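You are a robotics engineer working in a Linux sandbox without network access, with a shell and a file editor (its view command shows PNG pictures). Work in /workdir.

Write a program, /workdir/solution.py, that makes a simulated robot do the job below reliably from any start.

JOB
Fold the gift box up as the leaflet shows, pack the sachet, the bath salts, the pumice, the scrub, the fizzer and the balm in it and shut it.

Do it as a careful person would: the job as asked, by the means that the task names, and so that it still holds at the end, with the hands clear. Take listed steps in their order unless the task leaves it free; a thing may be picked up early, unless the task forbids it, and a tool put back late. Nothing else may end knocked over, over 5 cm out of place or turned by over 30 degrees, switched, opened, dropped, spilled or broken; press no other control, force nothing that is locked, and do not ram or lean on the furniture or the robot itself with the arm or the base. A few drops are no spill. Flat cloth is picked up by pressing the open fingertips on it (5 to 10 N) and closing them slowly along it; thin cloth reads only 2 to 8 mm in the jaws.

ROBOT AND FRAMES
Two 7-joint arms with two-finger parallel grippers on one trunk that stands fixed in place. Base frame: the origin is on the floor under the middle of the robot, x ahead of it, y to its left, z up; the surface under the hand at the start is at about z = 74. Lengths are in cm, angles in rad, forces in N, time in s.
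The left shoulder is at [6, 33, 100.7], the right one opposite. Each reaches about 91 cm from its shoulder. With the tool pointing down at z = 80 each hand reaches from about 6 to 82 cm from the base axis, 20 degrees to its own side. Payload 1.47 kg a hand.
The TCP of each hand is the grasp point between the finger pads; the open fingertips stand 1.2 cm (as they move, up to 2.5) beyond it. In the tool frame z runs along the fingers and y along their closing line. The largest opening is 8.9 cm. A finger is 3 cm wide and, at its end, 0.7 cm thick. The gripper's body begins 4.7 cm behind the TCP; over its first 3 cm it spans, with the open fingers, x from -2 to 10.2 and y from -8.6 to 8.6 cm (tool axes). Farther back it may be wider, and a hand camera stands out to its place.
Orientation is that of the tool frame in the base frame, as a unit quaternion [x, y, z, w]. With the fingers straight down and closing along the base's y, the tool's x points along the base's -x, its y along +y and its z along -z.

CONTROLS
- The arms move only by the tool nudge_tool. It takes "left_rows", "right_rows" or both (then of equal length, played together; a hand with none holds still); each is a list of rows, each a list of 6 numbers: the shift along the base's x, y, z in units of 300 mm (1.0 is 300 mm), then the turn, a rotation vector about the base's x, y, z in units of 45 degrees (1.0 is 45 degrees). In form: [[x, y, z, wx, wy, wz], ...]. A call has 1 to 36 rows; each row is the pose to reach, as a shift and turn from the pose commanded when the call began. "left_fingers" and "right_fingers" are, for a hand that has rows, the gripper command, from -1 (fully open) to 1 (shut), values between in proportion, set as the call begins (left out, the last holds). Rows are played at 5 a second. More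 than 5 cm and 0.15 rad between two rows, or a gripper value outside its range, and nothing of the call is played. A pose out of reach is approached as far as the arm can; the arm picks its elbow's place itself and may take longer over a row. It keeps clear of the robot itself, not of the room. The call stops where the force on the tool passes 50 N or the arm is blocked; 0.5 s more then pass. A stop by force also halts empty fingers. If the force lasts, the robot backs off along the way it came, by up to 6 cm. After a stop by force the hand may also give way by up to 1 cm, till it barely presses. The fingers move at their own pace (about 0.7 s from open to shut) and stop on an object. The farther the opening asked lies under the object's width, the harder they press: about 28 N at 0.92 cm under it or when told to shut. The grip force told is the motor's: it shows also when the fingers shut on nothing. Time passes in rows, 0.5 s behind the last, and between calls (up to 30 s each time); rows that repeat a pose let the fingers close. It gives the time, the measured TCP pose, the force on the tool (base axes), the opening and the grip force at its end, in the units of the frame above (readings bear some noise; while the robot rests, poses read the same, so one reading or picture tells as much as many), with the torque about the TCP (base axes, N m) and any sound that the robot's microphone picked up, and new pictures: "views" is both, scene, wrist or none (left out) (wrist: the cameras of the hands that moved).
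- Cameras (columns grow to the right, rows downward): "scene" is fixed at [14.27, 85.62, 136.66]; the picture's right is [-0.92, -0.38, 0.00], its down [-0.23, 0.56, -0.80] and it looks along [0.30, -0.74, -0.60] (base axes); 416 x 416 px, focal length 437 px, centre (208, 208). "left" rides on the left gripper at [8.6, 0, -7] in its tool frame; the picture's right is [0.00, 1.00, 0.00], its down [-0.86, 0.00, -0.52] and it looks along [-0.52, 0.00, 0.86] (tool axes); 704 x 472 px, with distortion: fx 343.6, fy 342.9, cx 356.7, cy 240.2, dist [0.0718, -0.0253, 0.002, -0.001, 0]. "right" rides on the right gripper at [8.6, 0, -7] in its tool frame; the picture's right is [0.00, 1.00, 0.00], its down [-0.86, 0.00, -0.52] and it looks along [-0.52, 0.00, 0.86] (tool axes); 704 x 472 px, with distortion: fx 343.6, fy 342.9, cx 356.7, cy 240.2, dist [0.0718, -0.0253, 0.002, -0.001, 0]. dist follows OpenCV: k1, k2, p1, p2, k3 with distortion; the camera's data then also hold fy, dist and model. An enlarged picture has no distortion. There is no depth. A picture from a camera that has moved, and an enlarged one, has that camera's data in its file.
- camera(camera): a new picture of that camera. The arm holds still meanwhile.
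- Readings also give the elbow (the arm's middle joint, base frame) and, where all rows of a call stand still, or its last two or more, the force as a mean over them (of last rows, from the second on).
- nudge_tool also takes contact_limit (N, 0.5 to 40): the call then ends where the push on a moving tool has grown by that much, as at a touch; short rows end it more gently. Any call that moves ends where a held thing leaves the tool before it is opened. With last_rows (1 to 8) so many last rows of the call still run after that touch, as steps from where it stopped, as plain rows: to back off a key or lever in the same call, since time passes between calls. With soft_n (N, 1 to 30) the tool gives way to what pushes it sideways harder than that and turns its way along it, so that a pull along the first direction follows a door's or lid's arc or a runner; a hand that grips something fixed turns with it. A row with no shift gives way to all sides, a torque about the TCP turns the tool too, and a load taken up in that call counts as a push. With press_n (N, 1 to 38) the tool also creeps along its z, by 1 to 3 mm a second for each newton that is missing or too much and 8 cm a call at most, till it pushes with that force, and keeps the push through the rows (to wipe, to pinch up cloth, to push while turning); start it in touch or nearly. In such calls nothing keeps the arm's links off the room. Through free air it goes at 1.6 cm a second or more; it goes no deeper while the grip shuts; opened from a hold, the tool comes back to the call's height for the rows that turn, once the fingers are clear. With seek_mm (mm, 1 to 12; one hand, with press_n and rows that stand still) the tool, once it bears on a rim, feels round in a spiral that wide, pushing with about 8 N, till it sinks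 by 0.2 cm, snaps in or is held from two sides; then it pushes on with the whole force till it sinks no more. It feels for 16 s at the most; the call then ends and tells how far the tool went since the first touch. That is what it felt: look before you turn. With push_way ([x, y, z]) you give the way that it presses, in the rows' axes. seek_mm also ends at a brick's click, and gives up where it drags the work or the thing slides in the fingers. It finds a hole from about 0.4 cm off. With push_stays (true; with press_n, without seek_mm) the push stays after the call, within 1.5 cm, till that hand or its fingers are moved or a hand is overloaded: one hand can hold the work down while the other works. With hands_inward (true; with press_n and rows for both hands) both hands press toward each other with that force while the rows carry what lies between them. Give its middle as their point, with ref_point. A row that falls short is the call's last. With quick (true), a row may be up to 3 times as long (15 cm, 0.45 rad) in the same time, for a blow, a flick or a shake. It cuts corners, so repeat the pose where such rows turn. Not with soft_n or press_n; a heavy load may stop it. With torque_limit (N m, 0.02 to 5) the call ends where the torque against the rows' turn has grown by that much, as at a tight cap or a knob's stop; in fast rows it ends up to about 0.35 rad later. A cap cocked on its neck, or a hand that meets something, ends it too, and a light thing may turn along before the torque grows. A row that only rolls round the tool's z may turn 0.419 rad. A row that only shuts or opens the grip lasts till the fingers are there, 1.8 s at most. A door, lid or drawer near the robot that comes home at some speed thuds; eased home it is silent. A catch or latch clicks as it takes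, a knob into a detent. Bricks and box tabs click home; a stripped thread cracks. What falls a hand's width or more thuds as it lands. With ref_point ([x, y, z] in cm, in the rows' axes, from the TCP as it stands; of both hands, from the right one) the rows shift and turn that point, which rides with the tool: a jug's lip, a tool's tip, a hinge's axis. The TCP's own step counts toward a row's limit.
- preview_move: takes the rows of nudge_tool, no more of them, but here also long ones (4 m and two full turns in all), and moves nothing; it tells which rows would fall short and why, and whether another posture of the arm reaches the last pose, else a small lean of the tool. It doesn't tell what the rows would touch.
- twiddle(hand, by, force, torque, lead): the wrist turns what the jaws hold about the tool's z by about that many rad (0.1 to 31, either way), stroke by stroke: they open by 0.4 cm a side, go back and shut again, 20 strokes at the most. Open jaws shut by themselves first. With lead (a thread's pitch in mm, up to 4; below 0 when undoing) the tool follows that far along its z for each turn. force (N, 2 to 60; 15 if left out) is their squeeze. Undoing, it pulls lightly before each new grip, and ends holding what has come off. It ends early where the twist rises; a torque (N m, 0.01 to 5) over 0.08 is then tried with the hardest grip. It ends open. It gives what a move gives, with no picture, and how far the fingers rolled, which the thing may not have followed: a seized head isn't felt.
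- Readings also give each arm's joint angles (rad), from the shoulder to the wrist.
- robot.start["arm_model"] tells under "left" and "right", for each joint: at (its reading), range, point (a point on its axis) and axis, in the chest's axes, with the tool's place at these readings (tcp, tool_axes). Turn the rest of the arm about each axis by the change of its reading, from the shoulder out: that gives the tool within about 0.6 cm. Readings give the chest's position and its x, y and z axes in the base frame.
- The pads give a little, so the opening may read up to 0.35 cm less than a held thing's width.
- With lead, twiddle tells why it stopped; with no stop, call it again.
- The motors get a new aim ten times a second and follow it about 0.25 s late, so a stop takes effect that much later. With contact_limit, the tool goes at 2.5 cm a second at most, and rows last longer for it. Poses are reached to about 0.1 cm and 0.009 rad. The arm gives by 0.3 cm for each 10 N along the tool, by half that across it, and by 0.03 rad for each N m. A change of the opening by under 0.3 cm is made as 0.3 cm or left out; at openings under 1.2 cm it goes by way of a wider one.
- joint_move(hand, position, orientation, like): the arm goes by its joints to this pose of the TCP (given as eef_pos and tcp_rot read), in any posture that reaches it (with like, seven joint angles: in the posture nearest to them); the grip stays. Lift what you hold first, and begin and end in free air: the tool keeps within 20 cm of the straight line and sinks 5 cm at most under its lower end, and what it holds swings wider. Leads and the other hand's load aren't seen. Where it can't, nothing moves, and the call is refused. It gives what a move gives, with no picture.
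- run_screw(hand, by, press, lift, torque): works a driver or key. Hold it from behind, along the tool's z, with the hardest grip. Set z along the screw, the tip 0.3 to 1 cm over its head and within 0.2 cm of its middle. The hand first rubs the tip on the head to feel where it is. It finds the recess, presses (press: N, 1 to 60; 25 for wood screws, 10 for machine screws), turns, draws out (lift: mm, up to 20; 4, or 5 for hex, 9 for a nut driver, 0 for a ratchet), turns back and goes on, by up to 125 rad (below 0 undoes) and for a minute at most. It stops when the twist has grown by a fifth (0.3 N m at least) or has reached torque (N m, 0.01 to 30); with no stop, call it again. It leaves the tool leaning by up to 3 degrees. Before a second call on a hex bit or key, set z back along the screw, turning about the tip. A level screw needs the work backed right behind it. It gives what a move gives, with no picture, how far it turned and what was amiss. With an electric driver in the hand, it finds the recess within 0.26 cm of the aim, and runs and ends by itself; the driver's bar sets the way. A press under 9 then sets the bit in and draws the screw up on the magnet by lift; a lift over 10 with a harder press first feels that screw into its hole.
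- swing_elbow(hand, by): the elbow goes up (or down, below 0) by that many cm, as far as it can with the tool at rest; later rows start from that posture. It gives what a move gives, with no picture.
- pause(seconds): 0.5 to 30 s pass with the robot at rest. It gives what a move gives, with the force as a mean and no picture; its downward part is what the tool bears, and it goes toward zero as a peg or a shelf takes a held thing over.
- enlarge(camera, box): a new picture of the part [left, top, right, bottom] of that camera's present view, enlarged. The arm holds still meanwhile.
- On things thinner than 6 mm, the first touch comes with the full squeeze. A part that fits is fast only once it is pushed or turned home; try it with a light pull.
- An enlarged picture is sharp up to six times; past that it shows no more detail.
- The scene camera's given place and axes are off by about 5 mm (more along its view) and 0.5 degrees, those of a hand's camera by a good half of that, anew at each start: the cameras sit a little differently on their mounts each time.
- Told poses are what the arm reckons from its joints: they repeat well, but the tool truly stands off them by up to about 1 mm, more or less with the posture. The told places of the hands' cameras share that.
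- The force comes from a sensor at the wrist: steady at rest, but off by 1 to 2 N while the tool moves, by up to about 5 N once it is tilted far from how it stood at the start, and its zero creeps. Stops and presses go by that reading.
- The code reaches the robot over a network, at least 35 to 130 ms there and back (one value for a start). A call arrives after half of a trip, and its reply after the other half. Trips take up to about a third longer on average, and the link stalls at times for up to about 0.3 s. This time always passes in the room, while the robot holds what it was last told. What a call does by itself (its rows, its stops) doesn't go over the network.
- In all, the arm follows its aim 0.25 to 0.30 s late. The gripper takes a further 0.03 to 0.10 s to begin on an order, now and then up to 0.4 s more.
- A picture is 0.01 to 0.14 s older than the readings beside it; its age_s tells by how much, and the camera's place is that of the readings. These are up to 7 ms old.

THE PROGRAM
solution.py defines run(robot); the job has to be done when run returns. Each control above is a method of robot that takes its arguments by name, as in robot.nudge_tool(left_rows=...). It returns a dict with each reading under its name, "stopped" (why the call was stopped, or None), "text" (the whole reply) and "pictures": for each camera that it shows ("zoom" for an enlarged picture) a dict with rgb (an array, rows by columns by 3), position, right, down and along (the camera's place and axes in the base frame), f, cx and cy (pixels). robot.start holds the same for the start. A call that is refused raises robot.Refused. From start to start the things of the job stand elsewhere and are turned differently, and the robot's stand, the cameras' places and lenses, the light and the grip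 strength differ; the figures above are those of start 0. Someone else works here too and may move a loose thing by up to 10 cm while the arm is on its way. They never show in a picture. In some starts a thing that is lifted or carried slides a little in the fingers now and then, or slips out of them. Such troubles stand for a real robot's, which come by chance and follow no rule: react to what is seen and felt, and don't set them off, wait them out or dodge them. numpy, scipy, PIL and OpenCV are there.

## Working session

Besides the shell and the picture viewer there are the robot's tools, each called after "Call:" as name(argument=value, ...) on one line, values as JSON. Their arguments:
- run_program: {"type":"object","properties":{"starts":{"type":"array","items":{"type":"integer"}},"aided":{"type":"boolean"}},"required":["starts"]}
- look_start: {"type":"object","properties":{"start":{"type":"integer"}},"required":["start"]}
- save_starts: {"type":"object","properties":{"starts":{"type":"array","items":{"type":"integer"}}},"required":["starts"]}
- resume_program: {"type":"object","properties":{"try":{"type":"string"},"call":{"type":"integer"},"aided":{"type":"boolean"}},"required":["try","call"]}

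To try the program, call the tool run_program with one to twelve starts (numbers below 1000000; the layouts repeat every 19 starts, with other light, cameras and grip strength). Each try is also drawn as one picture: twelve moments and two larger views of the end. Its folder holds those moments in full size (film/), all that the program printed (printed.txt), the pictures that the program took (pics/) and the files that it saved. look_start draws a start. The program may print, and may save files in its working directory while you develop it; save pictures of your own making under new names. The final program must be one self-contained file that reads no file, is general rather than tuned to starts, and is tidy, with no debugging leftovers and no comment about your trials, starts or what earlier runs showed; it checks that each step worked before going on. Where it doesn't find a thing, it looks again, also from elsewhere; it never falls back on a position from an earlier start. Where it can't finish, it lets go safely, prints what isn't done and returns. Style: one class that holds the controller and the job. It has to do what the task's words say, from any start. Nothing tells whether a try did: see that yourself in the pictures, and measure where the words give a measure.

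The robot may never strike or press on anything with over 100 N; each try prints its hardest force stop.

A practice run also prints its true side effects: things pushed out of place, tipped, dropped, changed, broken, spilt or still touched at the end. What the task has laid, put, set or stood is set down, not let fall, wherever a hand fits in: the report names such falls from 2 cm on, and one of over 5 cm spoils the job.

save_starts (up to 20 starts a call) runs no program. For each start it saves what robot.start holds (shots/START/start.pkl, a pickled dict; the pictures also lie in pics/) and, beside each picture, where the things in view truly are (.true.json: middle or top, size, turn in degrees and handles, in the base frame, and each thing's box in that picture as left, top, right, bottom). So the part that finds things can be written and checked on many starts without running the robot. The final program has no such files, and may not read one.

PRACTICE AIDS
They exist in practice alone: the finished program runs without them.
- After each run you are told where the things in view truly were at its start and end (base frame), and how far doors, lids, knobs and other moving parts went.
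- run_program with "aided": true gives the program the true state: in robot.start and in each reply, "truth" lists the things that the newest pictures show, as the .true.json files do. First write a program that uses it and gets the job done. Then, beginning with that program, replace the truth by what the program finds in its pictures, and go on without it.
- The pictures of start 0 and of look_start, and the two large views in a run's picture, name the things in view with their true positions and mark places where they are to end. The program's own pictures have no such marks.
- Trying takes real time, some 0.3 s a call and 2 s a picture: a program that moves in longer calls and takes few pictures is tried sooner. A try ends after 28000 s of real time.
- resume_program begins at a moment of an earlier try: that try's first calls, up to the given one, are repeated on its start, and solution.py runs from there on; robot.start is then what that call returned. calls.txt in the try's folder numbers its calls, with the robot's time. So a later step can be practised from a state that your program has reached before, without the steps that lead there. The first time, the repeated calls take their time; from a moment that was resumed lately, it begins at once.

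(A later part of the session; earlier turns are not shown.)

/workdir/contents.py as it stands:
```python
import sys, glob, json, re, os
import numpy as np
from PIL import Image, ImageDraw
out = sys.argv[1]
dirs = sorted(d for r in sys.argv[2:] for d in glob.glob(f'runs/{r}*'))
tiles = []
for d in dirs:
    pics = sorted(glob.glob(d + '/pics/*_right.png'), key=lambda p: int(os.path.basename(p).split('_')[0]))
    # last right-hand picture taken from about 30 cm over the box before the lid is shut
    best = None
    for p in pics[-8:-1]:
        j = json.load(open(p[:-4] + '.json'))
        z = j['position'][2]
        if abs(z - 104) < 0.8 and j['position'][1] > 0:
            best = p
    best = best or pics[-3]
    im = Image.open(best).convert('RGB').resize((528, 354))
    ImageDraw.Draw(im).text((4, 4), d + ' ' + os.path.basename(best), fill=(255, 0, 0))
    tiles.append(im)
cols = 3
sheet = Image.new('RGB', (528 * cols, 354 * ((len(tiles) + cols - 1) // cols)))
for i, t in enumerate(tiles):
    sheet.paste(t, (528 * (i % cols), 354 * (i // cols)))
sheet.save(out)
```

View /workdir/c.png

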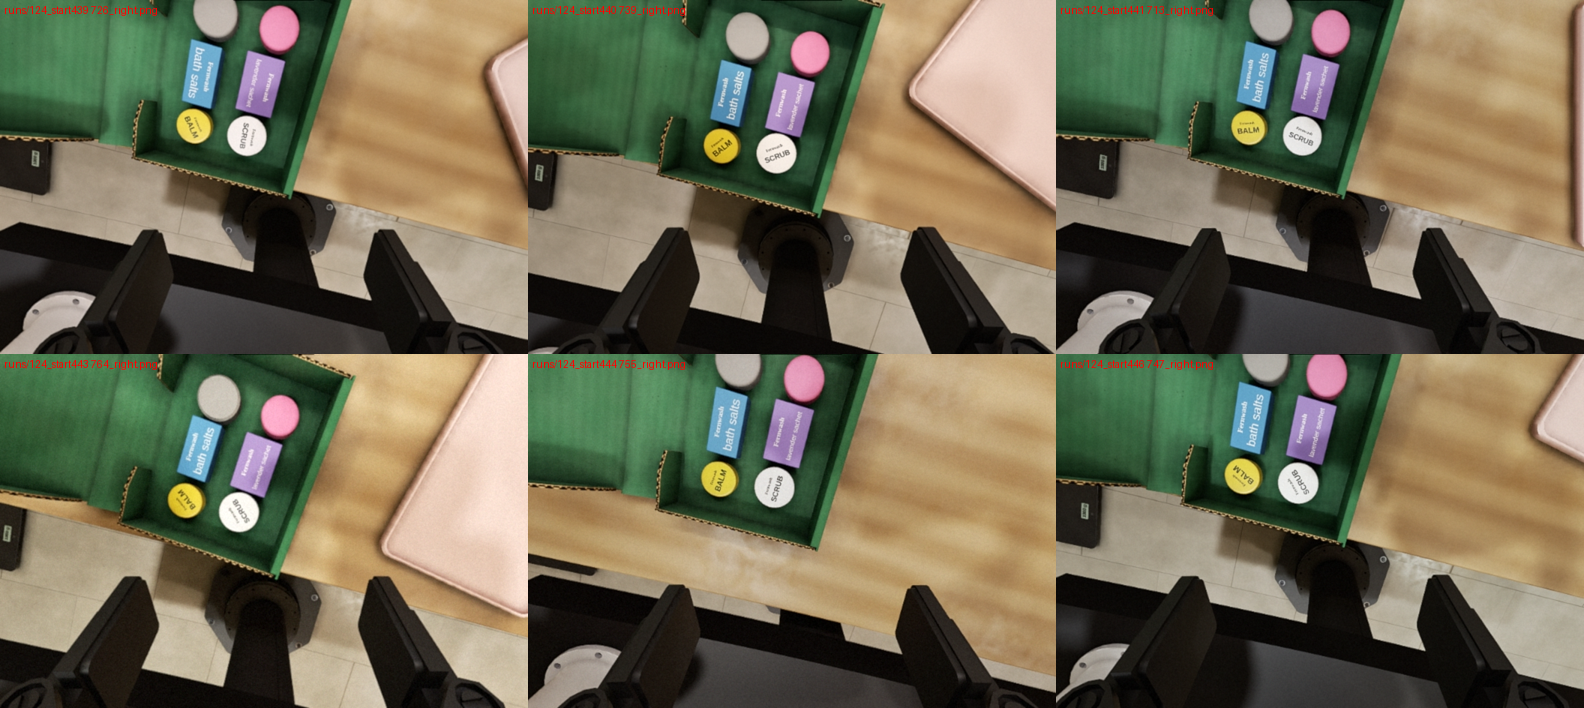

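Call:
run_program(starts=[447,448,449,450,452,453,454])

```text
start 447: the program ran to its end; ended at 1123 s after 729 calls; force stops 0; side effects: none; picture: runs/125_start447/film.png
truly, at the start (base frame, cm): gift box middle [52.0, 16.9, 74.1], turned 32.0 degrees; sachet middle [59.1, -27.0, 75.6], turned -140.0 degrees; gift box inside top [51.9, 17.0, 74.3], turned 32.0 degrees; bath salts middle [41.9, -17.8, 75.7], turned -149.0 degrees; pumice middle [54.1, -19.8, 75.5], turned -144.0 degrees; scrub middle [48.8, -12.7, 75.6], turned -152.0 degrees; fizzer middle [52.1, -32.1, 75.6], turned -144.0 degrees; balm middle [47.0, -25.0, 75.4], turned -134.0 degrees; gift box left side middle [41.7, 10.6, 74.1], turned to 0.0 degrees (shut 90.0, open 0.0); gift box left front ear middle [47.3, 1.4, 74.1], turned to -0.0 degrees (shut 90.0, open 0.0); gift box left back ear middle [36.2, 19.5, 74.1], turned to 0.0 degrees (shut 90.0, open 0.0); pink toiletry tray middle [50.5, -22.4, 74.6], turned -144.0 degrees; gift box front wall middle [57.5, 7.9, 74.1], turned to -0.0 degrees (shut 90.0, open 0.0); gift box wall top middle [58.9, 5.6, 74.1], turned to -0.0 degrees (shut 90.0, open 0.0); gift box inner wall middle [60.3, 3.3, 74.1], turned to -0.0 degrees (shut 90.0, open 0.0); gift box back wall middle [46.4, 25.9, 74.1], turned to -0.0 degrees (shut 90.0, open 0.0)
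truly, at the end (base frame, cm): gift box middle [43.1, 18.4, 74.1], turned 0.0 degrees; gift box inside top [43.1, 18.6, 74.3], turned 0.0 degrees; gift box wall top middle [43.1, 10.6, 78.9], turned to 91.3 degrees (shut 90.0, open 0.0); gift box right front ear middle [49.8, 10.6, 76.6], turned to 89.6 degrees (shut 90.0, open 0.0); gift box front wall middle [43.1, 10.2, 76.6], turned to 89.4 degrees (shut 90.0, open 0.0); gift box lid flap middle [43.1, 11.4, 76.9], turned to 86.6 degrees (shut 90.0, open 0.0); gift box inner wall middle [43.1, 10.9, 76.6], turned to 87.9 degrees (shut 90.0, open 0.0); gift box lid middle [43.1, 19.1, 78.9], turned to 93.0 degrees (shut 90.0, open 0.0); gift box right lid wing middle [52.0, 18.8, 77.1], turned to 98.5 degrees (shut 90.0, open 0.0); gift box right side middle [52.8, 18.4, 76.6], turned to 89.6 degrees (shut 90.0, open 0.0); gift box left lid wing middle [34.2, 18.8, 77.1], turned to 98.4 degrees (shut 90.0, open 0.0); pink toiletry tray middle [50.5, -22.4, 74.6], turned -144.0 degrees; gift box left side middle [33.5, 18.4, 76.6], turned to 90.3 degrees (shut 90.0, open 0.0); gift box right back ear middle [50.0, 26.3, 76.6], turned to 89.4 degrees (shut 90.0, open 0.0); gift box back wall middle [43.1, 26.7, 76.6], turned to 87.4 degrees (shut 90.0, open 0.0); gift box leaflet middle [80.1, 20.6, 87.3], turned -78.0 degrees
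truly, parts that move: gift box left side turns from 90 (shut) to 0 (open) degrees: 0 at the start, 0 to 156.3 on the way, 90.3 at the end; gift box left front ear turns from 90 (shut) to 0 (open) degrees: -0 at the start, -64.3 to 148.4 on the way, 89.6 at the end; gift box left back ear turns from 90 (shut) to 0 (open) degrees: 0 at the start, -64.2 to 148.7 on the way, 89.4 at the end; gift box front wall turns from 90 (shut) to 0 (open) degrees: -0 at the start, -0 to 90.6 on the way, 89.4 at the end; gift box wall top turns from 90 (shut) to 0 (open) degrees: -0 at the start, -0 to 98.4 on the way, 91.3 at the end; gift box inner wall turns from 90 (shut) to 0 (open) degrees: -0 at the start, -0 to 108.7 on the way, 87.9 at the end; gift box back wall turns from 90 (shut) to 0 (open) degrees: -0 at the start, -0 to 90.6 on the way, 87.4 at the end; gift box right back ear turns from 90 (shut) to 0 (open) degrees: 0 at the start, -27.9 to 145.1 on the way, 89.4 at the end
The box is folded, packed and shut.

start 448: the program ran to its end; ended at 1237 s after 777 calls; force stops 0; side effects: none; picture: runs/125_start448/film.png
truly, at the start (base frame, cm): gift box middle [38.5, 17.1, 74.1], turned 4.0 degrees; sachet middle [57.0, -16.1, 75.6], turned -91.0 degrees; gift box inside top [38.5, 17.3, 74.3], turned 4.0 degrees; bath salts middle [38.7, -23.1, 75.7], turned -100.0 degrees; pumice middle [48.2, -15.2, 75.5], turned -95.0 degrees; scrub middle [39.5, -14.5, 75.6], turned -103.0 degrees; fizzer middle [56.2, -24.8, 75.6], turned -95.0 degrees; balm middle [47.5, -23.9, 75.4], turned -85.0 degrees; gift box right front ear middle [51.2, 7.2, 74.1], turned to -0.0 degrees (shut 90.0, open 0.0); gift box front wall middle [39.2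, 6.5, 74.1], turned to -0.0 degrees (shut 90.0, open 0.0); gift box wall top middle [39.4, 3.8, 74.1], turned to -0.0 degrees (shut 90.0, open 0.0); gift box inner wall middle [39.5, 1.1, 74.1], turned to 0.0 degrees (shut 90.0, open 0.0); gift box leaflet middle [65.5, 15.9, 87.3], turned -98.0 degrees; gift box right side middle [50.5, 17.9, 74.1], turned to 0.0 degrees (shut 90.0, open 0.0); pink toiletry tray middle [47.8, -19.6, 74.6], turned -95.0 degrees; gift box left front ear middle [27.2, 5.6, 74.1], turned to -0.0 degrees (shut 90.0, open 0.0)
truly, at the end (base frame, cm): gift box middle [38.1, 19.6, 74.1], turned 0.0 degrees; gift box inside top [38.1, 19.8, 74.3], turned 0.0 degrees; gift box wall top middle [38.1, 11.7, 79.0], turned to 85.5 degrees (shut 90.0, open 0.0); gift box right front ear middle [44.8, 11.7, 76.6], turned to 89.6 degrees (shut 90.0, open 0.0); gift box front wall middle [38.1, 11.4, 76.6], turned to 89.4 degrees (shut 90.0, open 0.0); gift box inner wall middle [38.1, 12.1, 76.6], turned to 93.6 degrees (shut 90.0, open 0.0); gift box lid flap middle [38.1, 12.6, 76.9], turned to 87.0 degrees (shut 90.0, open 0.0); gift box lid middle [38.1, 20.3, 78.9], turned to 92.7 degrees (shut 90.0, open 0.0); gift box right lid wing middle [47.0, 20.0, 77.1], turned to 98.6 degrees (shut 90.0, open 0.0); gift box right side middle [47.8, 19.6, 76.6], turned to 89.2 degrees (shut 90.0, open 0.0); gift box leaflet middle [65.5, 15.9, 87.3], turned -98.0 degrees; pink toiletry tray middle [47.8, -19.6, 74.6], turned -95.0 degrees; gift box left lid wing middle [29.2, 20.0, 77.1], turned to 99.4 degrees (shut 90.0, open 0.0); gift box left side middle [28.5, 19.6, 76.6], turned to 91.4 degrees (shut 90.0, open 0.0); gift box right back ear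 middle [45.1, 27.4, 76.6], turned to 89.4 degrees (shut 90.0, open 0.0); gift box back wall middle [38.1, 27.9, 76.6], turned to 87.5 degrees (shut 90.0, open 0.0)
truly, parts that move: gift box right front ear turns from 90 (shut) to 0 (open) degrees: -0 at the start, -27.9 to 146.4 on the way, 89.6 at the end; gift box front wall turns from 90 (shut) to 0 (open) degrees: -0 at the start, -0 to 91 on the way, 89.4 at the end; gift box wall top turns from 90 (shut) to 0 (open) degrees: -0 at the start, -0 to 96.3 on the way, 85.5 at the end; gift box inner wall turns from 90 (shut) to 0 (open) degrees: 0 at the start, 0 to 126.6 on the way, 93.6 at the end; gift box right side turns from 90 (shut) to 0 (open) degrees: 0 at the start, 0 to 146.7 on the way, 89.2 at the end; gift box left front ear turns from 90 (shut) to 0 (open) degrees: -0 at the start, -64.2 to 147.6 on the way, 89.6 at the end; gift box lid turns from 90 (shut) to 0 (open) degrees: 0 at the start, 0 to 92.7 on the way, 92.7 at the end; gift box back wall turns from 90 (shut) to 0 (open) degrees: -0 at the start, -0.7 to 90.5 on the way, 87.5 at the end
The box is folded, packed and shut.

start 449: the program ran to its end; ended at 1134 s after 736 calls; force stops 0; side effects: none; picture: runs/125_start449/film.png
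truly, at the start (base frame, cm): gift box middle [46.7, 19.7, 74.1], turned 5.0 degrees; sachet middle [30.1, -23.6, 75.6], turned 75.0 degrees; gift box inside top [46.7, 19.8, 74.3], turned 5.0 degrees; bath salts middle [49.5, -21.4, 75.7], turned 66.0 degrees; pumice middle [38.3, -26.7, 75.5], turned 71.0 degrees; scrub middle [46.7, -29.6, 75.6], turned 63.0 degrees; fizzer middle [33.0, -15.4, 75.6], turned 71.0 degrees; balm middle [41.2, -18.4, 75.4], turned 81.0 degrees; gift box left front ear middle [35.6, 7.9, 74.1], turned to -0.0 degrees (shut 90.0, open 0.0); gift box inner wall middle [48.1, 3.7, 74.1], turned to -0.0 degrees (shut 90.0, open 0.0); gift box wall top middle [47.8, 6.4, 74.1], turned to -0.0 degrees (shut 90.0, open 0.0); pink toiletry tray middle [39.8, -22.6, 74.6], turned 71.0 degrees; gift box front wall middle [47.6, 9.1, 74.1], turned to -0.0 degrees (shut 90.0, open 0.0); gift box left side middle [34.7, 18.6, 74.1], turned to 0.0 degrees (shut 90.0, open 0.0); gift box right front ear middle [59.6, 10.0, 74.1], turned to -0.0 degrees (shut 90.0, open 0.0); gift box leaflet middle [72.8, 9.5, 87.3], turned -85.0 degrees
truly, at the end (base frame, cm): gift box middle [43.1, 18.4, 74.1], turned 0.0 degrees; gift box inside top [43.1, 18.6, 74.3], turned 0.0 degrees; gift box wall top middle [43.1, 10.6, 78.9], turned to 91.5 degrees (shut 90.0, open 0.0); gift box right front ear middle [49.9, 10.6, 76.6], turned to 89.6 degrees (shut 90.0, open 0.0); gift box front wall middle [43.1, 10.2, 76.6], turned to 89.4 degrees (shut 90.0, open 0.0); gift box inner wall middle [43.1, 10.9, 76.6], turned to 87.7 degrees (shut 90.0, open 0.0); gift box lid flap middle [43.1, 11.4, 76.8], turned to 86.6 degrees (shut 90.0, open 0.0); gift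 box lid middle [43.1, 19.1, 78.9], turned to 93.1 degrees (shut 90.0, open 0.0); gift box right lid wing middle [52.0, 18.8, 77.0], turned to 98.0 degrees (shut 90.0, open 0.0); gift box right side middle [52.8, 18.4, 76.6], turned to 89.6 degrees (shut 90.0, open 0.0); gift box leaflet middle [72.8, 9.5, 87.3], turned -85.0 degrees; gift box left lid wing middle [34.2, 18.8, 77.1], turned to 98.9 degrees (shut 90.0, open 0.0); gift box left side middle [33.5, 18.4, 76.6], turned to 90.0 degrees (shut 90.0, open 0.0); pink toiletry tray middle [39.8, -22.6, 74.6], turned 71.0 degrees; gift box right back ear middle [50.1, 26.3, 76.6], turned to 89.4 degrees (shut 90.0, open 0.0); gift box back wall middle [43.1, 26.7, 76.6], turned to 87.4 degrees (shut 90.0, open 0.0)
truly, parts that move: gift box left front ear turns from 90 (shut) to 0 (open) degrees: -0 at the start, -61.2 to 146.9 on the way, 89.6 at the end; gift box inner wall turns from 90 (shut) to 0 (open) degrees: -0 at the start, -0 to 109.4 on the way, 87.7 at the end; gift box wall top turns from 90 (shut) to 0 (open) degrees: -0 at the start, -0 to 98 on the way, 91.5 at the end; gift box front wall turns from 90 (shut) to 0 (open) degrees: -0 at the start, -0 to 90.6 on the way, 89.4 at the end; gift box left side turns from 90 (shut) to 0 (open) degrees: 0 at the start, 0 to 155.4 on the way, 90 at the end; gift box right front ear turns from 90 (shut) to 0 (open) degrees: -0 at the start, -27.9 to 145.2 on the way, 89.6 at the end; gift box lid turns from 90 (shut) to 0 (open) degrees: 0 at the start, 0 to 93.1 on the way, 93.1 at the end; gift box back wall turns from 90 (shut) to 0 (open) degrees: -0 at the start, -0.7 to 90.6 on the way, 87.4 at the end
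packing the scrub: the jaws have missed it
The box is folded, packed and shut.

start 450: the program ran to its end; ended at 1129 s after 710 calls; force stops 0; side effects: none; picture: runs/125_start450/film.png
truly, at the start (base frame, cm): gift box middle [53.7, 25.8, 74.1], turned -23.0 degrees; sachet middle [57.9, -7.2, 75.6], turned -8.0 degrees; gift box inside top [53.7, 26.0, 74.3], turned -23.0 degrees; bath salts middle [62.7, -26.2, 75.7], turned -17.0 degrees; pumice middle [55.9, -15.8, 75.5], turned -12.0 degrees; scrub middle [54.2, -24.4, 75.6], turned -20.0 degrees; fizzer middle [66.5, -9.0, 75.6], turned -12.0 degrees; balm middle [64.6, -17.6, 75.4], turned -2.0 degrees; gift box wall top middle [48.5, 13.5, 74.1], turned to -0.0 degrees (shut 90.0, open 0.0); gift box inner wall middle [47.5, 11.0, 74.1], turned to -0.0 degrees (shut 90.0, open 0.0); gift box front wall middle [49.6, 16.0, 74.1], turned to -0.0 degrees (shut 90.0, open 0.0); gift box left front ear middle [38.4, 20.5, 74.1], turned to -0.0 degrees (shut 90.0, open 0.0); gift box left side middle [42.5, 30.5, 74.1], turned to 0.0 degrees (shut 90.0, open 0.0); gift box right front ear middle [60.6, 11.2, 74.1], turned to -0.0 degrees (shut 90.0, open 0.0); pink toiletry tray middle [60.2, -16.7, 74.6], turned -12.0 degrees; gift box right side middle [64.8, 21.1, 74.1], turned to 0.0 degrees (shut 90.0, open 0.0)
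truly, at the end (base frame, cm): gift box middle [48.1, 14.6, 74.1], turned 0.0 degrees; gift box inside top [48.1, 14.7, 74.3], turned 0.0 degrees; gift box wall top middle [48.1, 6.7, 78.9], turned to 91.7 degrees (shut 90.0, open 0.0); gift box right front ear middle [54.8, 6.7, 76.6], turned to 89.6 degrees (shut 90.0, open 0.0); gift box front wall middle [48.1, 6.4, 76.6], turned to 89.4 degrees (shut 90.0, open 0.0); gift box inner wall middle [48.1, 7.1, 76.6], turned to 87.6 degrees (shut 90.0, open 0.0); gift box lid flap middle [48.1, 7.5, 76.8], turned to 86.4 degrees (shut 90.0, open 0.0); pink toiletry tray middle [60.2, -16.7, 74.6], turned -12.0 degrees; gift box lid middle [48.1, 15.3, 78.9], turned to 93.1 degrees (shut 90.0, open 0.0); gift box right lid wing middle [57.1, 14.9, 77.0], turned to 98.5 degrees (shut 90.0, open 0.0); gift box right side middle [57.8, 14.5, 76.6], turned to 89.6 degrees (shut 90.0, open 0.0); gift box left lid wing middle [39.2, 15.0, 77.0], turned to 97.8 degrees (shut 90.0, open 0.0); gift box left side middle [38.5, 14.6, 76.6], turned to 90.0 degrees (shut 90.0, open 0.0); gift box right back ear middle [55.1, 22.4, 76.6], turned to 89.4 degrees (shut 90.0, open 0.0); gift box back wall middle [48.2, 22.8, 76.6], turned to 87.4 degrees (shut 90.0, open 0.0); gift box leaflet middle [86.9, 19.2, 87.3], turned -97.0 degrees
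truly, parts that move: gift box wall top turns from 90 (shut) to 0 (open) degrees: -0 at the start, -0 to 98.6 on the way, 91.7 at the end; gift box inner wall turns from 90 (shut) to 0 (open) degrees: -0 at the start, -0 to 107.5 on the way, 87.6 at the end; gift box front wall turns from 90 (shut) to 0 (open) degrees: -0 at the start, -0 to 90.6 on the way, 89.4 at the end; gift box left front ear turns from 90 (shut) to 0 (open) degrees: -0 at the start, -62.9 to 146.9 on the way, 89.6 at the end; gift box left side turns from 90 (shut) to 0 (open) degrees: 0 at the start, 0 to 155.9 on the way, 90 at the end; gift box right front ear turns from 90 (shut) to 0 (open) degrees: -0 at the start, -27.8 to 145.2 on the way, 89.6 at the end; gift box right side turns from 90 (shut) to 0 (open) degrees: 0 at the start, 0 to 146.1 on the way, 89.6 at the end; gift box left back ear turns from 90 (shut) to 0 (open) degrees: 0 at the start, -62.9 to 147 on the way, 89.4 at the end
The box is folded, packed and shut.

start 452: the program ran to its end; ended at 1244 s after 811 calls; force stops 0; side effects: none; picture: runs/125_start452/film.png
truly, at the start (base frame, cm): gift box middle [52.5, 15.0, 74.1], turned 14.0 degrees; sachet middle [43.9, -18.4, 75.6], turned 67.0 degrees; gift box inside top [52.5, 15.2, 74.3], turned 14.0 degrees; bath salts middle [63.4, -18.7, 75.7], turned 58.0 degrees; pumice middle [51.6, -22.5, 75.5], turned 63.0 degrees; scrub middle [59.5, -26.4, 75.6], turned 55.0 degrees; fizzer middle [47.8, -10.6, 75.6], turned 63.0 degrees; balm middle [55.6, -14.7, 75.4], turned 73.0 degrees; gift box left side middle [40.8, 12.1, 74.1], turned to 0.0 degrees (shut 90.0, open 0.0); gift box front wall middle [55.1, 4.8, 74.1], turned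 to -0.0 degrees (shut 90.0, open 0.0); gift box back wall middle [50.0, 25.3, 74.1], turned to -0.0 degrees (shut 90.0, open 0.0); gift box left back ear middle [38.3, 22.3, 74.1], turned to 0.0 degrees (shut 90.0, open 0.0); gift box left front ear middle [43.5, 1.7, 74.1], turned to -0.0 degrees (shut 90.0, open 0.0); gift box wall top middle [55.8, 2.1, 74.1], turned to -0.0 degrees (shut 90.0, open 0.0); gift box inner wall middle [56.4, -0.5, 74.1], turned to 0.0 degrees (shut 90.0, open 0.0); gift box right side middle [64.2, 18.0, 74.1], turned to 0.0 degrees (shut 90.0, open 0.0)
truly, at the end (base frame, cm): gift box middle [44.1, 18.6, 74.1], turned 0.0 degrees; gift box inside top [44.1, 18.8, 74.3], turned 0.0 degrees; gift box wall top middle [44.1, 10.7, 78.9], turned to 91.1 degrees (shut 90.0, open 0.0); gift box right front ear middle [50.8, 10.7, 76.6], turned to 89.6 degrees (shut 90.0, open 0.0); gift box front wall middle [44.1, 10.4, 76.6], turned to 89.4 degrees (shut 90.0, open 0.0); gift box inner wall middle [44.1, 11.1, 76.6], turned to 88.2 degrees (shut 90.0, open 0.0); gift box lid flap middle [44.1, 11.6, 76.9], turned to 86.5 degrees (shut 90.0, open 0.0); gift box lid middle [44.1, 19.3, 78.9], turned to 93.0 degrees (shut 90.0, open 0.0); gift box right lid wing middle [53.0, 19.0, 77.1], turned to 98.6 degrees (shut 90.0, open 0.0); gift box right side middle [53.8, 18.6, 76.6], turned to 89.6 degrees (shut 90.0, open 0.0); pink toiletry tray middle [53.6, -18.6, 74.6], turned 63.0 degrees; gift box left lid wing middle [35.2, 19.0, 77.1], turned to 98.6 degrees (shut 90.0, open 0.0); gift box left side middle [34.4, 18.6, 76.6], turned to 90.0 degrees (shut 90.0, open 0.0); gift box right back ear middle [51.1, 26.4, 76.6], turned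 to 89.4 degrees (shut 90.0, open 0.0); gift box back wall middle [44.1, 26.9, 76.6], turned to 87.4 degrees (shut 90.0, open 0.0); gift box leaflet middle [82.9, 11.7, 87.3], turned -88.0 degrees
truly, parts that move: gift box left side turns from 90 (shut) to 0 (open) degrees: 0 at the start, 0 to 153.6 on the way, 90 at the end; gift box front wall turns from 90 (shut) to 0 (open) degrees: -0 at the start, -0 to 91 on the way, 89.4 at the end; gift box back wall turns from 90 (shut) to 0 (open) degrees: -0 at the start, -0 to 90.6 on the way, 87.4 at the end; gift box left back ear turns from 90 (shut) to 0 (open) degrees: 0 at the start, -55.3 to 144.7 on the way, 89.4 at the end; gift box left front ear turns from 90 (shut) to 0 (open) degrees: -0 at the start, -55.4 to 149.5 on the way, 89.6 at the end; gift box wall top turns from 90 (shut) to 0 (open) degrees: -0 at the start, -0 to 98.8 on the way, 91.1 at the end; gift box inner wall turns from 90 (shut) to 0 (open) degrees: 0 at the start, 0 to 109.6 on the way, 88.2 at the end; gift box right side turns from 90 (shut) to 0 (open) degrees: 0 at the start, 0 to 145.1 on the way, 89.6 at the end
the front wall: the inner wall has landed on an ear
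packing the balm: the jaws have missed it
The box is folded, packed and shut.

start 453: the program ran to its end; ended at 1125 s after 729 calls; force stops 0; side effects: none; picture: runs/125_start453/film.png
truly, at the start (base frame, cm): gift box middle [58.4, 28.8, 74.1], turned 4.0 degrees; sachet middle [58.5, -5.7, 75.6], turned 6.0 degrees; gift box inside top [58.4, 29.0, 74.3], turned 4.0 degrees; bath salts middle [67.6, -23.0, 75.7], turned -3.0 degrees; pumice middle [58.6, -14.5, 75.5], turned 2.0 degrees; scrub middle [59.0, -23.3, 75.6], turned -6.0 degrees; fizzer middle [67.2, -5.4, 75.6], turned 2.0 degrees; balm middle [67.4, -14.2, 75.4], turned 12.0 degrees; gift box left front ear middle [47.2, 17.2, 74.1], turned to -0.0 degrees (shut 90.0, open 0.0); gift box left side middle [46.4, 28.0, 74.1], turned to 0.0 degrees (shut 90.0, open 0.0); pink toiletry tray middle [63.0, -14.3, 74.6], turned 2.0 degrees; gift box front wall middle [59.2, 18.3, 74.1], turned to -0.0 degrees (shut 90.0, open 0.0); gift box wall top middle [59.4, 15.6, 74.1], turned to -0.0 degrees (shut 90.0, open 0.0); gift box inner wall middle [59.6, 12.9, 74.1], turned to 0.0 degrees (shut 90.0, open 0.0); gift box left back ear middle [45.7, 38.5, 74.1], turned to 0.0 degrees (shut 90.0, open 0.0); gift box back wall middle [57.7, 39.4, 74.1], turned to -0.0 degrees (shut 90.0, open 0.0)
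truly, at the end (base frame, cm): gift box middle [48.1, 14.7, 74.1], turned 0.0 degrees; gift box inside top [48.1, 14.9, 74.3], turned 0.0 degrees; gift box wall top middle [48.1, 6.8, 79.0], turned to 90.3 degrees (shut 90.0, open 0.0); gift box right front ear middle [54.8, 6.8, 76.6], turned to 89.6 degrees (shut 90.0, open 0.0); gift box front wall middle [48.1, 6.5, 76.6], turned to 89.4 degrees (shut 90.0, open 0.0); gift box inner wall middle [48.1, 7.2, 76.6], turned to 88.8 degrees (shut 90.0, open 0.0); gift box lid flap middle [48.1, 7.7, 76.8], turned to 86.6 degrees (shut 90.0, open 0.0); pink toiletry tray middle [63.0, -14.3, 74.6], turned 2.0 degrees; gift box lid middle [48.1, 15.4, 78.9], turned to 93.0 degrees (shut 90.0, open 0.0); gift box right lid wing middle [57.0, 15.1, 77.1], turned to 99.2 degrees (shut 90.0, open 0.0); gift box right side middle [57.8, 14.6, 76.6], turned to 89.3 degrees (shut 90.0, open 0.0); gift box left lid wing middle [39.2, 15.2, 77.1], turned to 98.2 degrees (shut 90.0, open 0.0); gift box left side middle [38.5, 14.7, 76.6], turned to 90.5 degrees (shut 90.0, open 0.0); gift box right back ear middle [55.1, 22.5, 76.6], turned to 89.4 degrees (shut 90.0, open 0.0); gift box back wall middle [48.2, 23.0, 76.6], turned to 87.4 degrees (shut 90.0, open 0.0); gift box leaflet middle [85.6, 20.6, 87.3], turned -94.0 degrees
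truly, parts that move: gift box left front ear turns from 90 (shut) to 0 (open) degrees: -0 at the start, -65.6 to 147.8 on the way, 89.6 at the end; gift box left side turns from 90 (shut) to 0 (open) degrees: 0 at the start, 0 to 156.8 on the way, 90.5 at the end; gift box front wall turns from 90 (shut) to 0 (open) degrees: -0 at the start, -0 to 90.7 on the way, 89.4 at the end; gift box wall top turns from 90 (shut) to 0 (open) degrees: -0 at the start, -0 to 98.6 on the way, 90.3 at the end; gift box inner wall turns from 90 (shut) to 0 (open) degrees: 0 at the start, 0 to 109.3 on the way, 88.8 at the end; gift box left back ear turns from 90 (shut) to 0 (open) degrees: 0 at the start, -65.6 to 150.4 on the way, 89.4 at the end; gift box back wall turns from 90 (shut) to 0 (open) degrees: -0 at the start, -0.7 to 90.6 on the way, 87.4 at the end; gift box lid turns from 90 (shut) to 0 (open) degrees: 0 at the start, 0 to 93.1 on the way, 93 at the end
packing the sachet: a finger has landed on something
The box is folded, packed and shut.

start 454: the program ran to its end; ended at 1282 s after 823 calls; force stops 0; side effects: none; picture: runs/125_start454/film.png
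truly, at the start (base frame, cm): gift box middle [42.9, 12.2, 74.1], turned 18.0 degrees; sachet middle [34.7, -20.5, 75.6], turned 13.0 degrees; gift box inside top [42.8, 12.4, 74.3], turned 18.0 degrees; bath salts middle [45.8, -36.6, 75.7], turned 4.0 degrees; pumice middle [35.9, -29.3, 75.5], turned 9.0 degrees; scrub middle [37.3, -37.9, 75.6], turned 1.0 degrees; fizzer middle [43.3, -19.2, 75.6], turned 9.0 degrees; balm middle [44.6, -27.9, 75.4], turned 19.0 degrees; gift box wall top middle [46.9, -0.5, 74.1], turned to -0.0 degrees (shut 90.0, open 0.0); gift box inner wall middle [47.7, -3.1, 74.1], turned to 0.0 degrees (shut 90.0, open 0.0); gift box front wall middle [46.1, 2.1, 74.1], turned to -0.0 degrees (shut 90.0, open 0.0); gift box left front ear middle [34.6, -1.7, 74.1], turned to -0.0 degrees (shut 90.0, open 0.0); pink toiletry tray middle [40.2, -28.6, 74.6], turned 9.0 degrees; gift box right front ear middle [57.6, 5.6, 74.1], turned to -0.0 degrees (shut 90.0, open 0.0); gift box leaflet middle [73.4, -3.0, 87.3], turned -98.0 degrees; gift box left side middle [31.4, 8.5, 74.1], turned to 0.0 degrees (shut 90.0, open 0.0)
truly, at the end (base frame, cm): gift box middle [43.1, 18.7, 74.1], turned 0.0 degrees; gift box inside top [43.1, 18.8, 74.3], turned 0.0 degrees; gift box wall top middle [43.1, 10.8, 78.9], turned to 91.6 degrees (shut 90.0, open 0.0); gift box right front ear middle [49.9, 10.8, 76.6], turned to 89.6 degrees (shut 90.0, open 0.0); gift box front wall middle [43.1, 10.5, 76.6], turned to 89.4 degrees (shut 90.0, open 0.0); gift box lid flap middle [43.1, 11.6, 76.9], turned to 86.6 degrees (shut 90.0, open 0.0); gift box inner wall middle [43.1, 11.2, 76.6], turned to 87.5 degrees (shut 90.0, open 0.0); gift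 box lid middle [43.1, 19.4, 78.9], turned to 93.0 degrees (shut 90.0, open 0.0); gift box right lid wing middle [52.0, 19.1, 77.1], turned to 98.6 degrees (shut 90.0, open 0.0); gift box right side middle [52.8, 18.7, 76.6], turned to 89.7 degrees (shut 90.0, open 0.0); gift box leaflet middle [73.4, -3.0, 87.3], turned -98.0 degrees; gift box left lid wing middle [34.2, 19.1, 77.1], turned to 99.0 degrees (shut 90.0, open 0.0); gift box left side middle [33.5, 18.6, 76.6], turned to 90.1 degrees (shut 90.0, open 0.0); gift box right back ear middle [50.1, 26.5, 76.6], turned to 89.4 degrees (shut 90.0, open 0.0); gift box back wall middle [43.1, 26.9, 76.6], turned to 87.4 degrees (shut 90.0, open 0.0); pink toiletry tray middle [40.2, -28.6, 74.6], turned 9.0 degrees
truly, parts that move: gift box wall top turns from 90 (shut) to 0 (open) degrees: -0 at the start, -0 to 98.6 on the way, 91.6 at the end; gift box inner wall turns from 90 (shut) to 0 (open) degrees: 0 at the start, 0 to 109.9 on the way, 87.5 at the end; gift box front wall turns from 90 (shut) to 0 (open) degrees: -0 at the start, -0 to 90.6 on the way, 89.4 at the end; gift box left front ear turns from 90 (shut) to 0 (open) degrees: -0 at the start, -61.2 to 150.1 on the way, 89.6 at the end; gift box right front ear turns from 90 (shut) to 0 (open) degrees: -0 at the start, -27.9 to 144.5 on the way, 89.6 at the end; gift box left side turns from 90 (shut) to 0 (open) degrees: 0 at the start, 0 to 155.4 on the way, 90.1 at the end; gift box lid turns from 90 (shut) to 0 (open) degrees: 0 at the start, 0 to 93.1 on the way, 93 at the end; gift box back wall turns from 90 (shut) to 0 (open) degrees: -0 at the start, -0 to 90.6 on the way, 87.4 at the end
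packing the scrub: stopped in row 8 (right hand): the held thing left the tool; the commanded pose is now the measured one
packing the balm: the jaws have missed it
packing the balm: stopped in row 4 (right hand): the held thing left the tool; the commanded pose is now the measured one
The box is folded, packed and shut.
```

```bash
cd /workdir && python3 contents.py c.png 125; python3 - <<'E'
L=[l.split() for l in open('runs/124_start439/calls.txt')]
print(' '.join(f"{l[0]}:{float(l[1]):.1f}{'' if l[3]=='nudge_tool' else l[3][0].upper()}" for l in L if 385<float(l[1])<475))
E
```

```text
237:385.3 238:386.6 239:388.1 240:389.9 241:390.9 242:391.0C 243:392.3 244:394.0 245:396.0 246:396.9S 247:397.5 248:398.8 249:400.4 250:401.4 251:403.8 252:404.9 253:405.9 254:406.9 255:410.1 256:411.1 257:411.9 258:413.1S 259:415.3 260:416.8 261:417.8 262:417.9C 263:418.0C 264:419.0 265:422.2 266:423.2 267:423.2C 268:425.1 269:426.5 270:428.3 271:429.1 272:430.5 273:432.5 274:433.4S 275:434.6 276:438.4 277:439.5 278:440.5S 279:441.9 280:443.2S 281:444.6 282:445.6 283:445.7C 284:446.6 285:448.0 286:450.7 287:451.6S 288:452.8 289:455.8 290:456.9 291:457.7S 292:459.1 293:460.7S 294:462.3 295:463.3 296:463.4C 297:464.3 298:466.3 299:467.7 300:467.8C 301:469.6 302:470.6 303:472.0 304:474.2
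```

View /workdir/c.png

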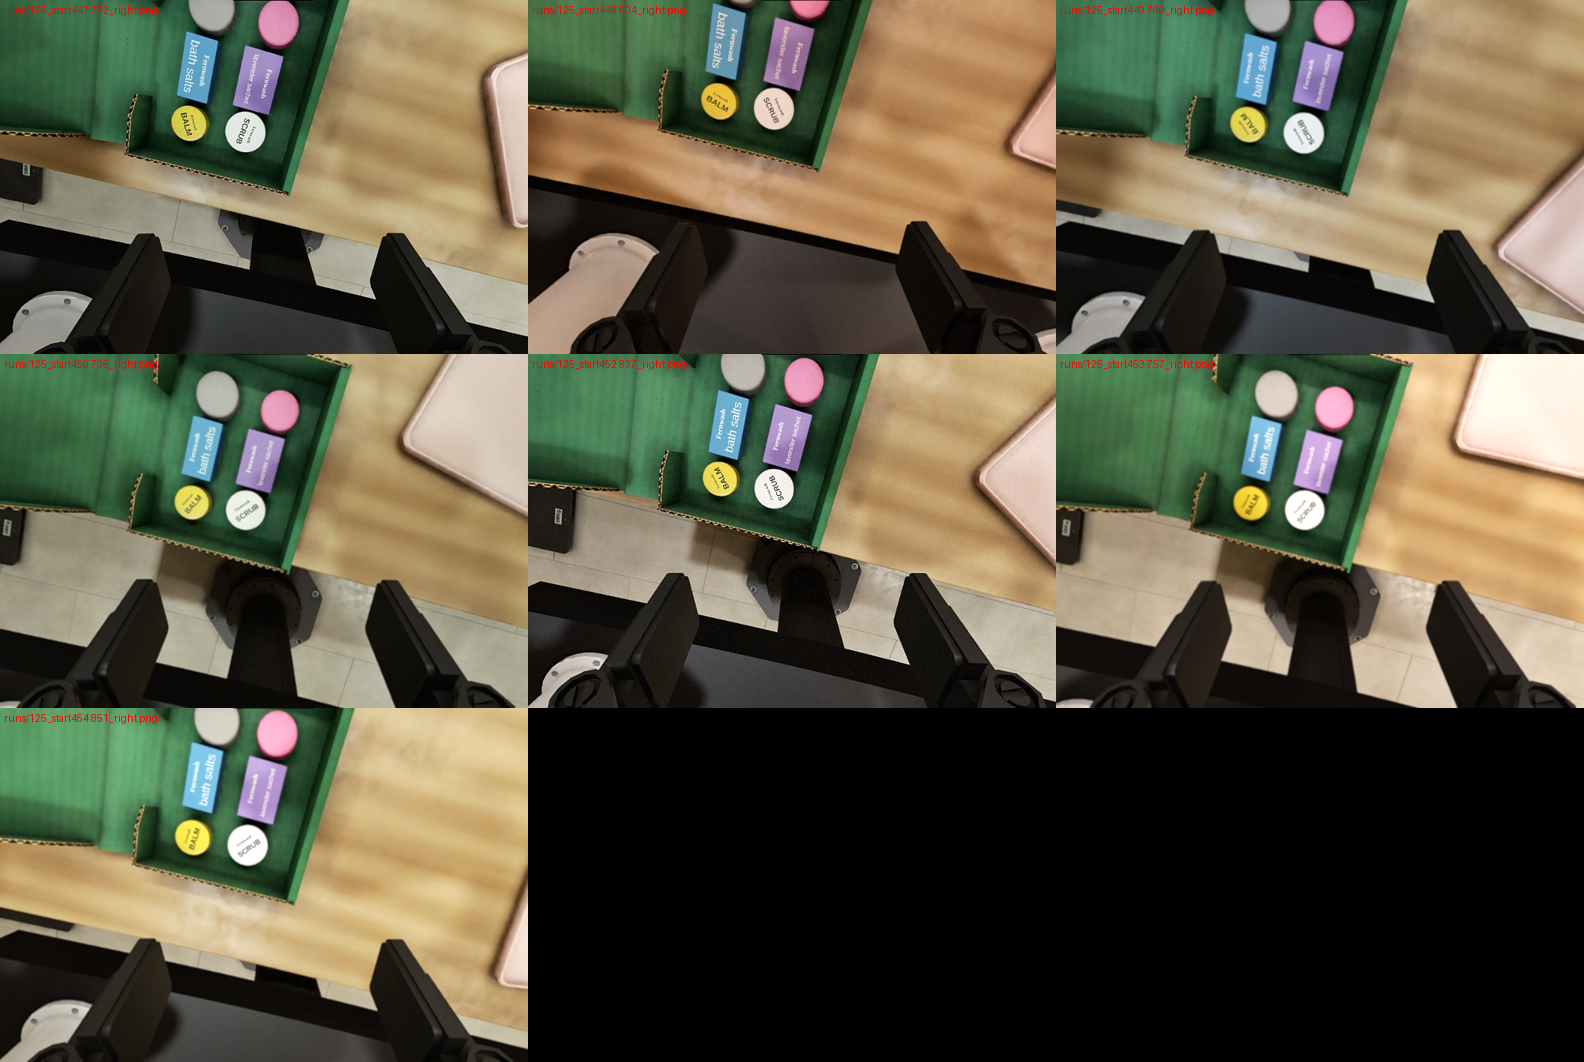

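```bash
cd /workdir && cmp solution.py final_v4.py && echo same && wc -l solution.py && python3 -c "import ast;t=ast.parse(open('solution.py').read());print([ (type(n).__name__, getattr(n,'name','')) for n in t.body if isinstance(n,(ast.ClassDef,ast.FunctionDef))])" && grep -n -i -E "truth|open\(|pickle|imwrite|np\.save|np\.load|debug|trial|start [0-9]" solution.py
```

```text
same
1432 solution.py
[('FunctionDef', 'vec'), ('FunctionDef', 'sin'), ('FunctionDef', 'cos'), ('FunctionDef', 'wrap'), ('FunctionDef', 'turn'), ('FunctionDef', 'yawed'), ('FunctionDef', 'spin_between'), ('FunctionDef', 'between'), ('FunctionDef', 'tool'), ('FunctionDef', 'downward'), ('FunctionDef', 'pointing'), ('FunctionDef', 'tips'), ('FunctionDef', 'fingertip'), ('FunctionDef', 'girth'), ('FunctionDef', 'blank_panels'), ('ClassDef', 'GiftPacker'), ('FunctionDef', 'run')]
482:                trial = {**state, **dict(zip(keys, values))}
483:                frames = self.frames(trial)
485:                    ((self.project(picture, trial, self.rims(frames, picked)) - seen) * normals).sum(1)
```

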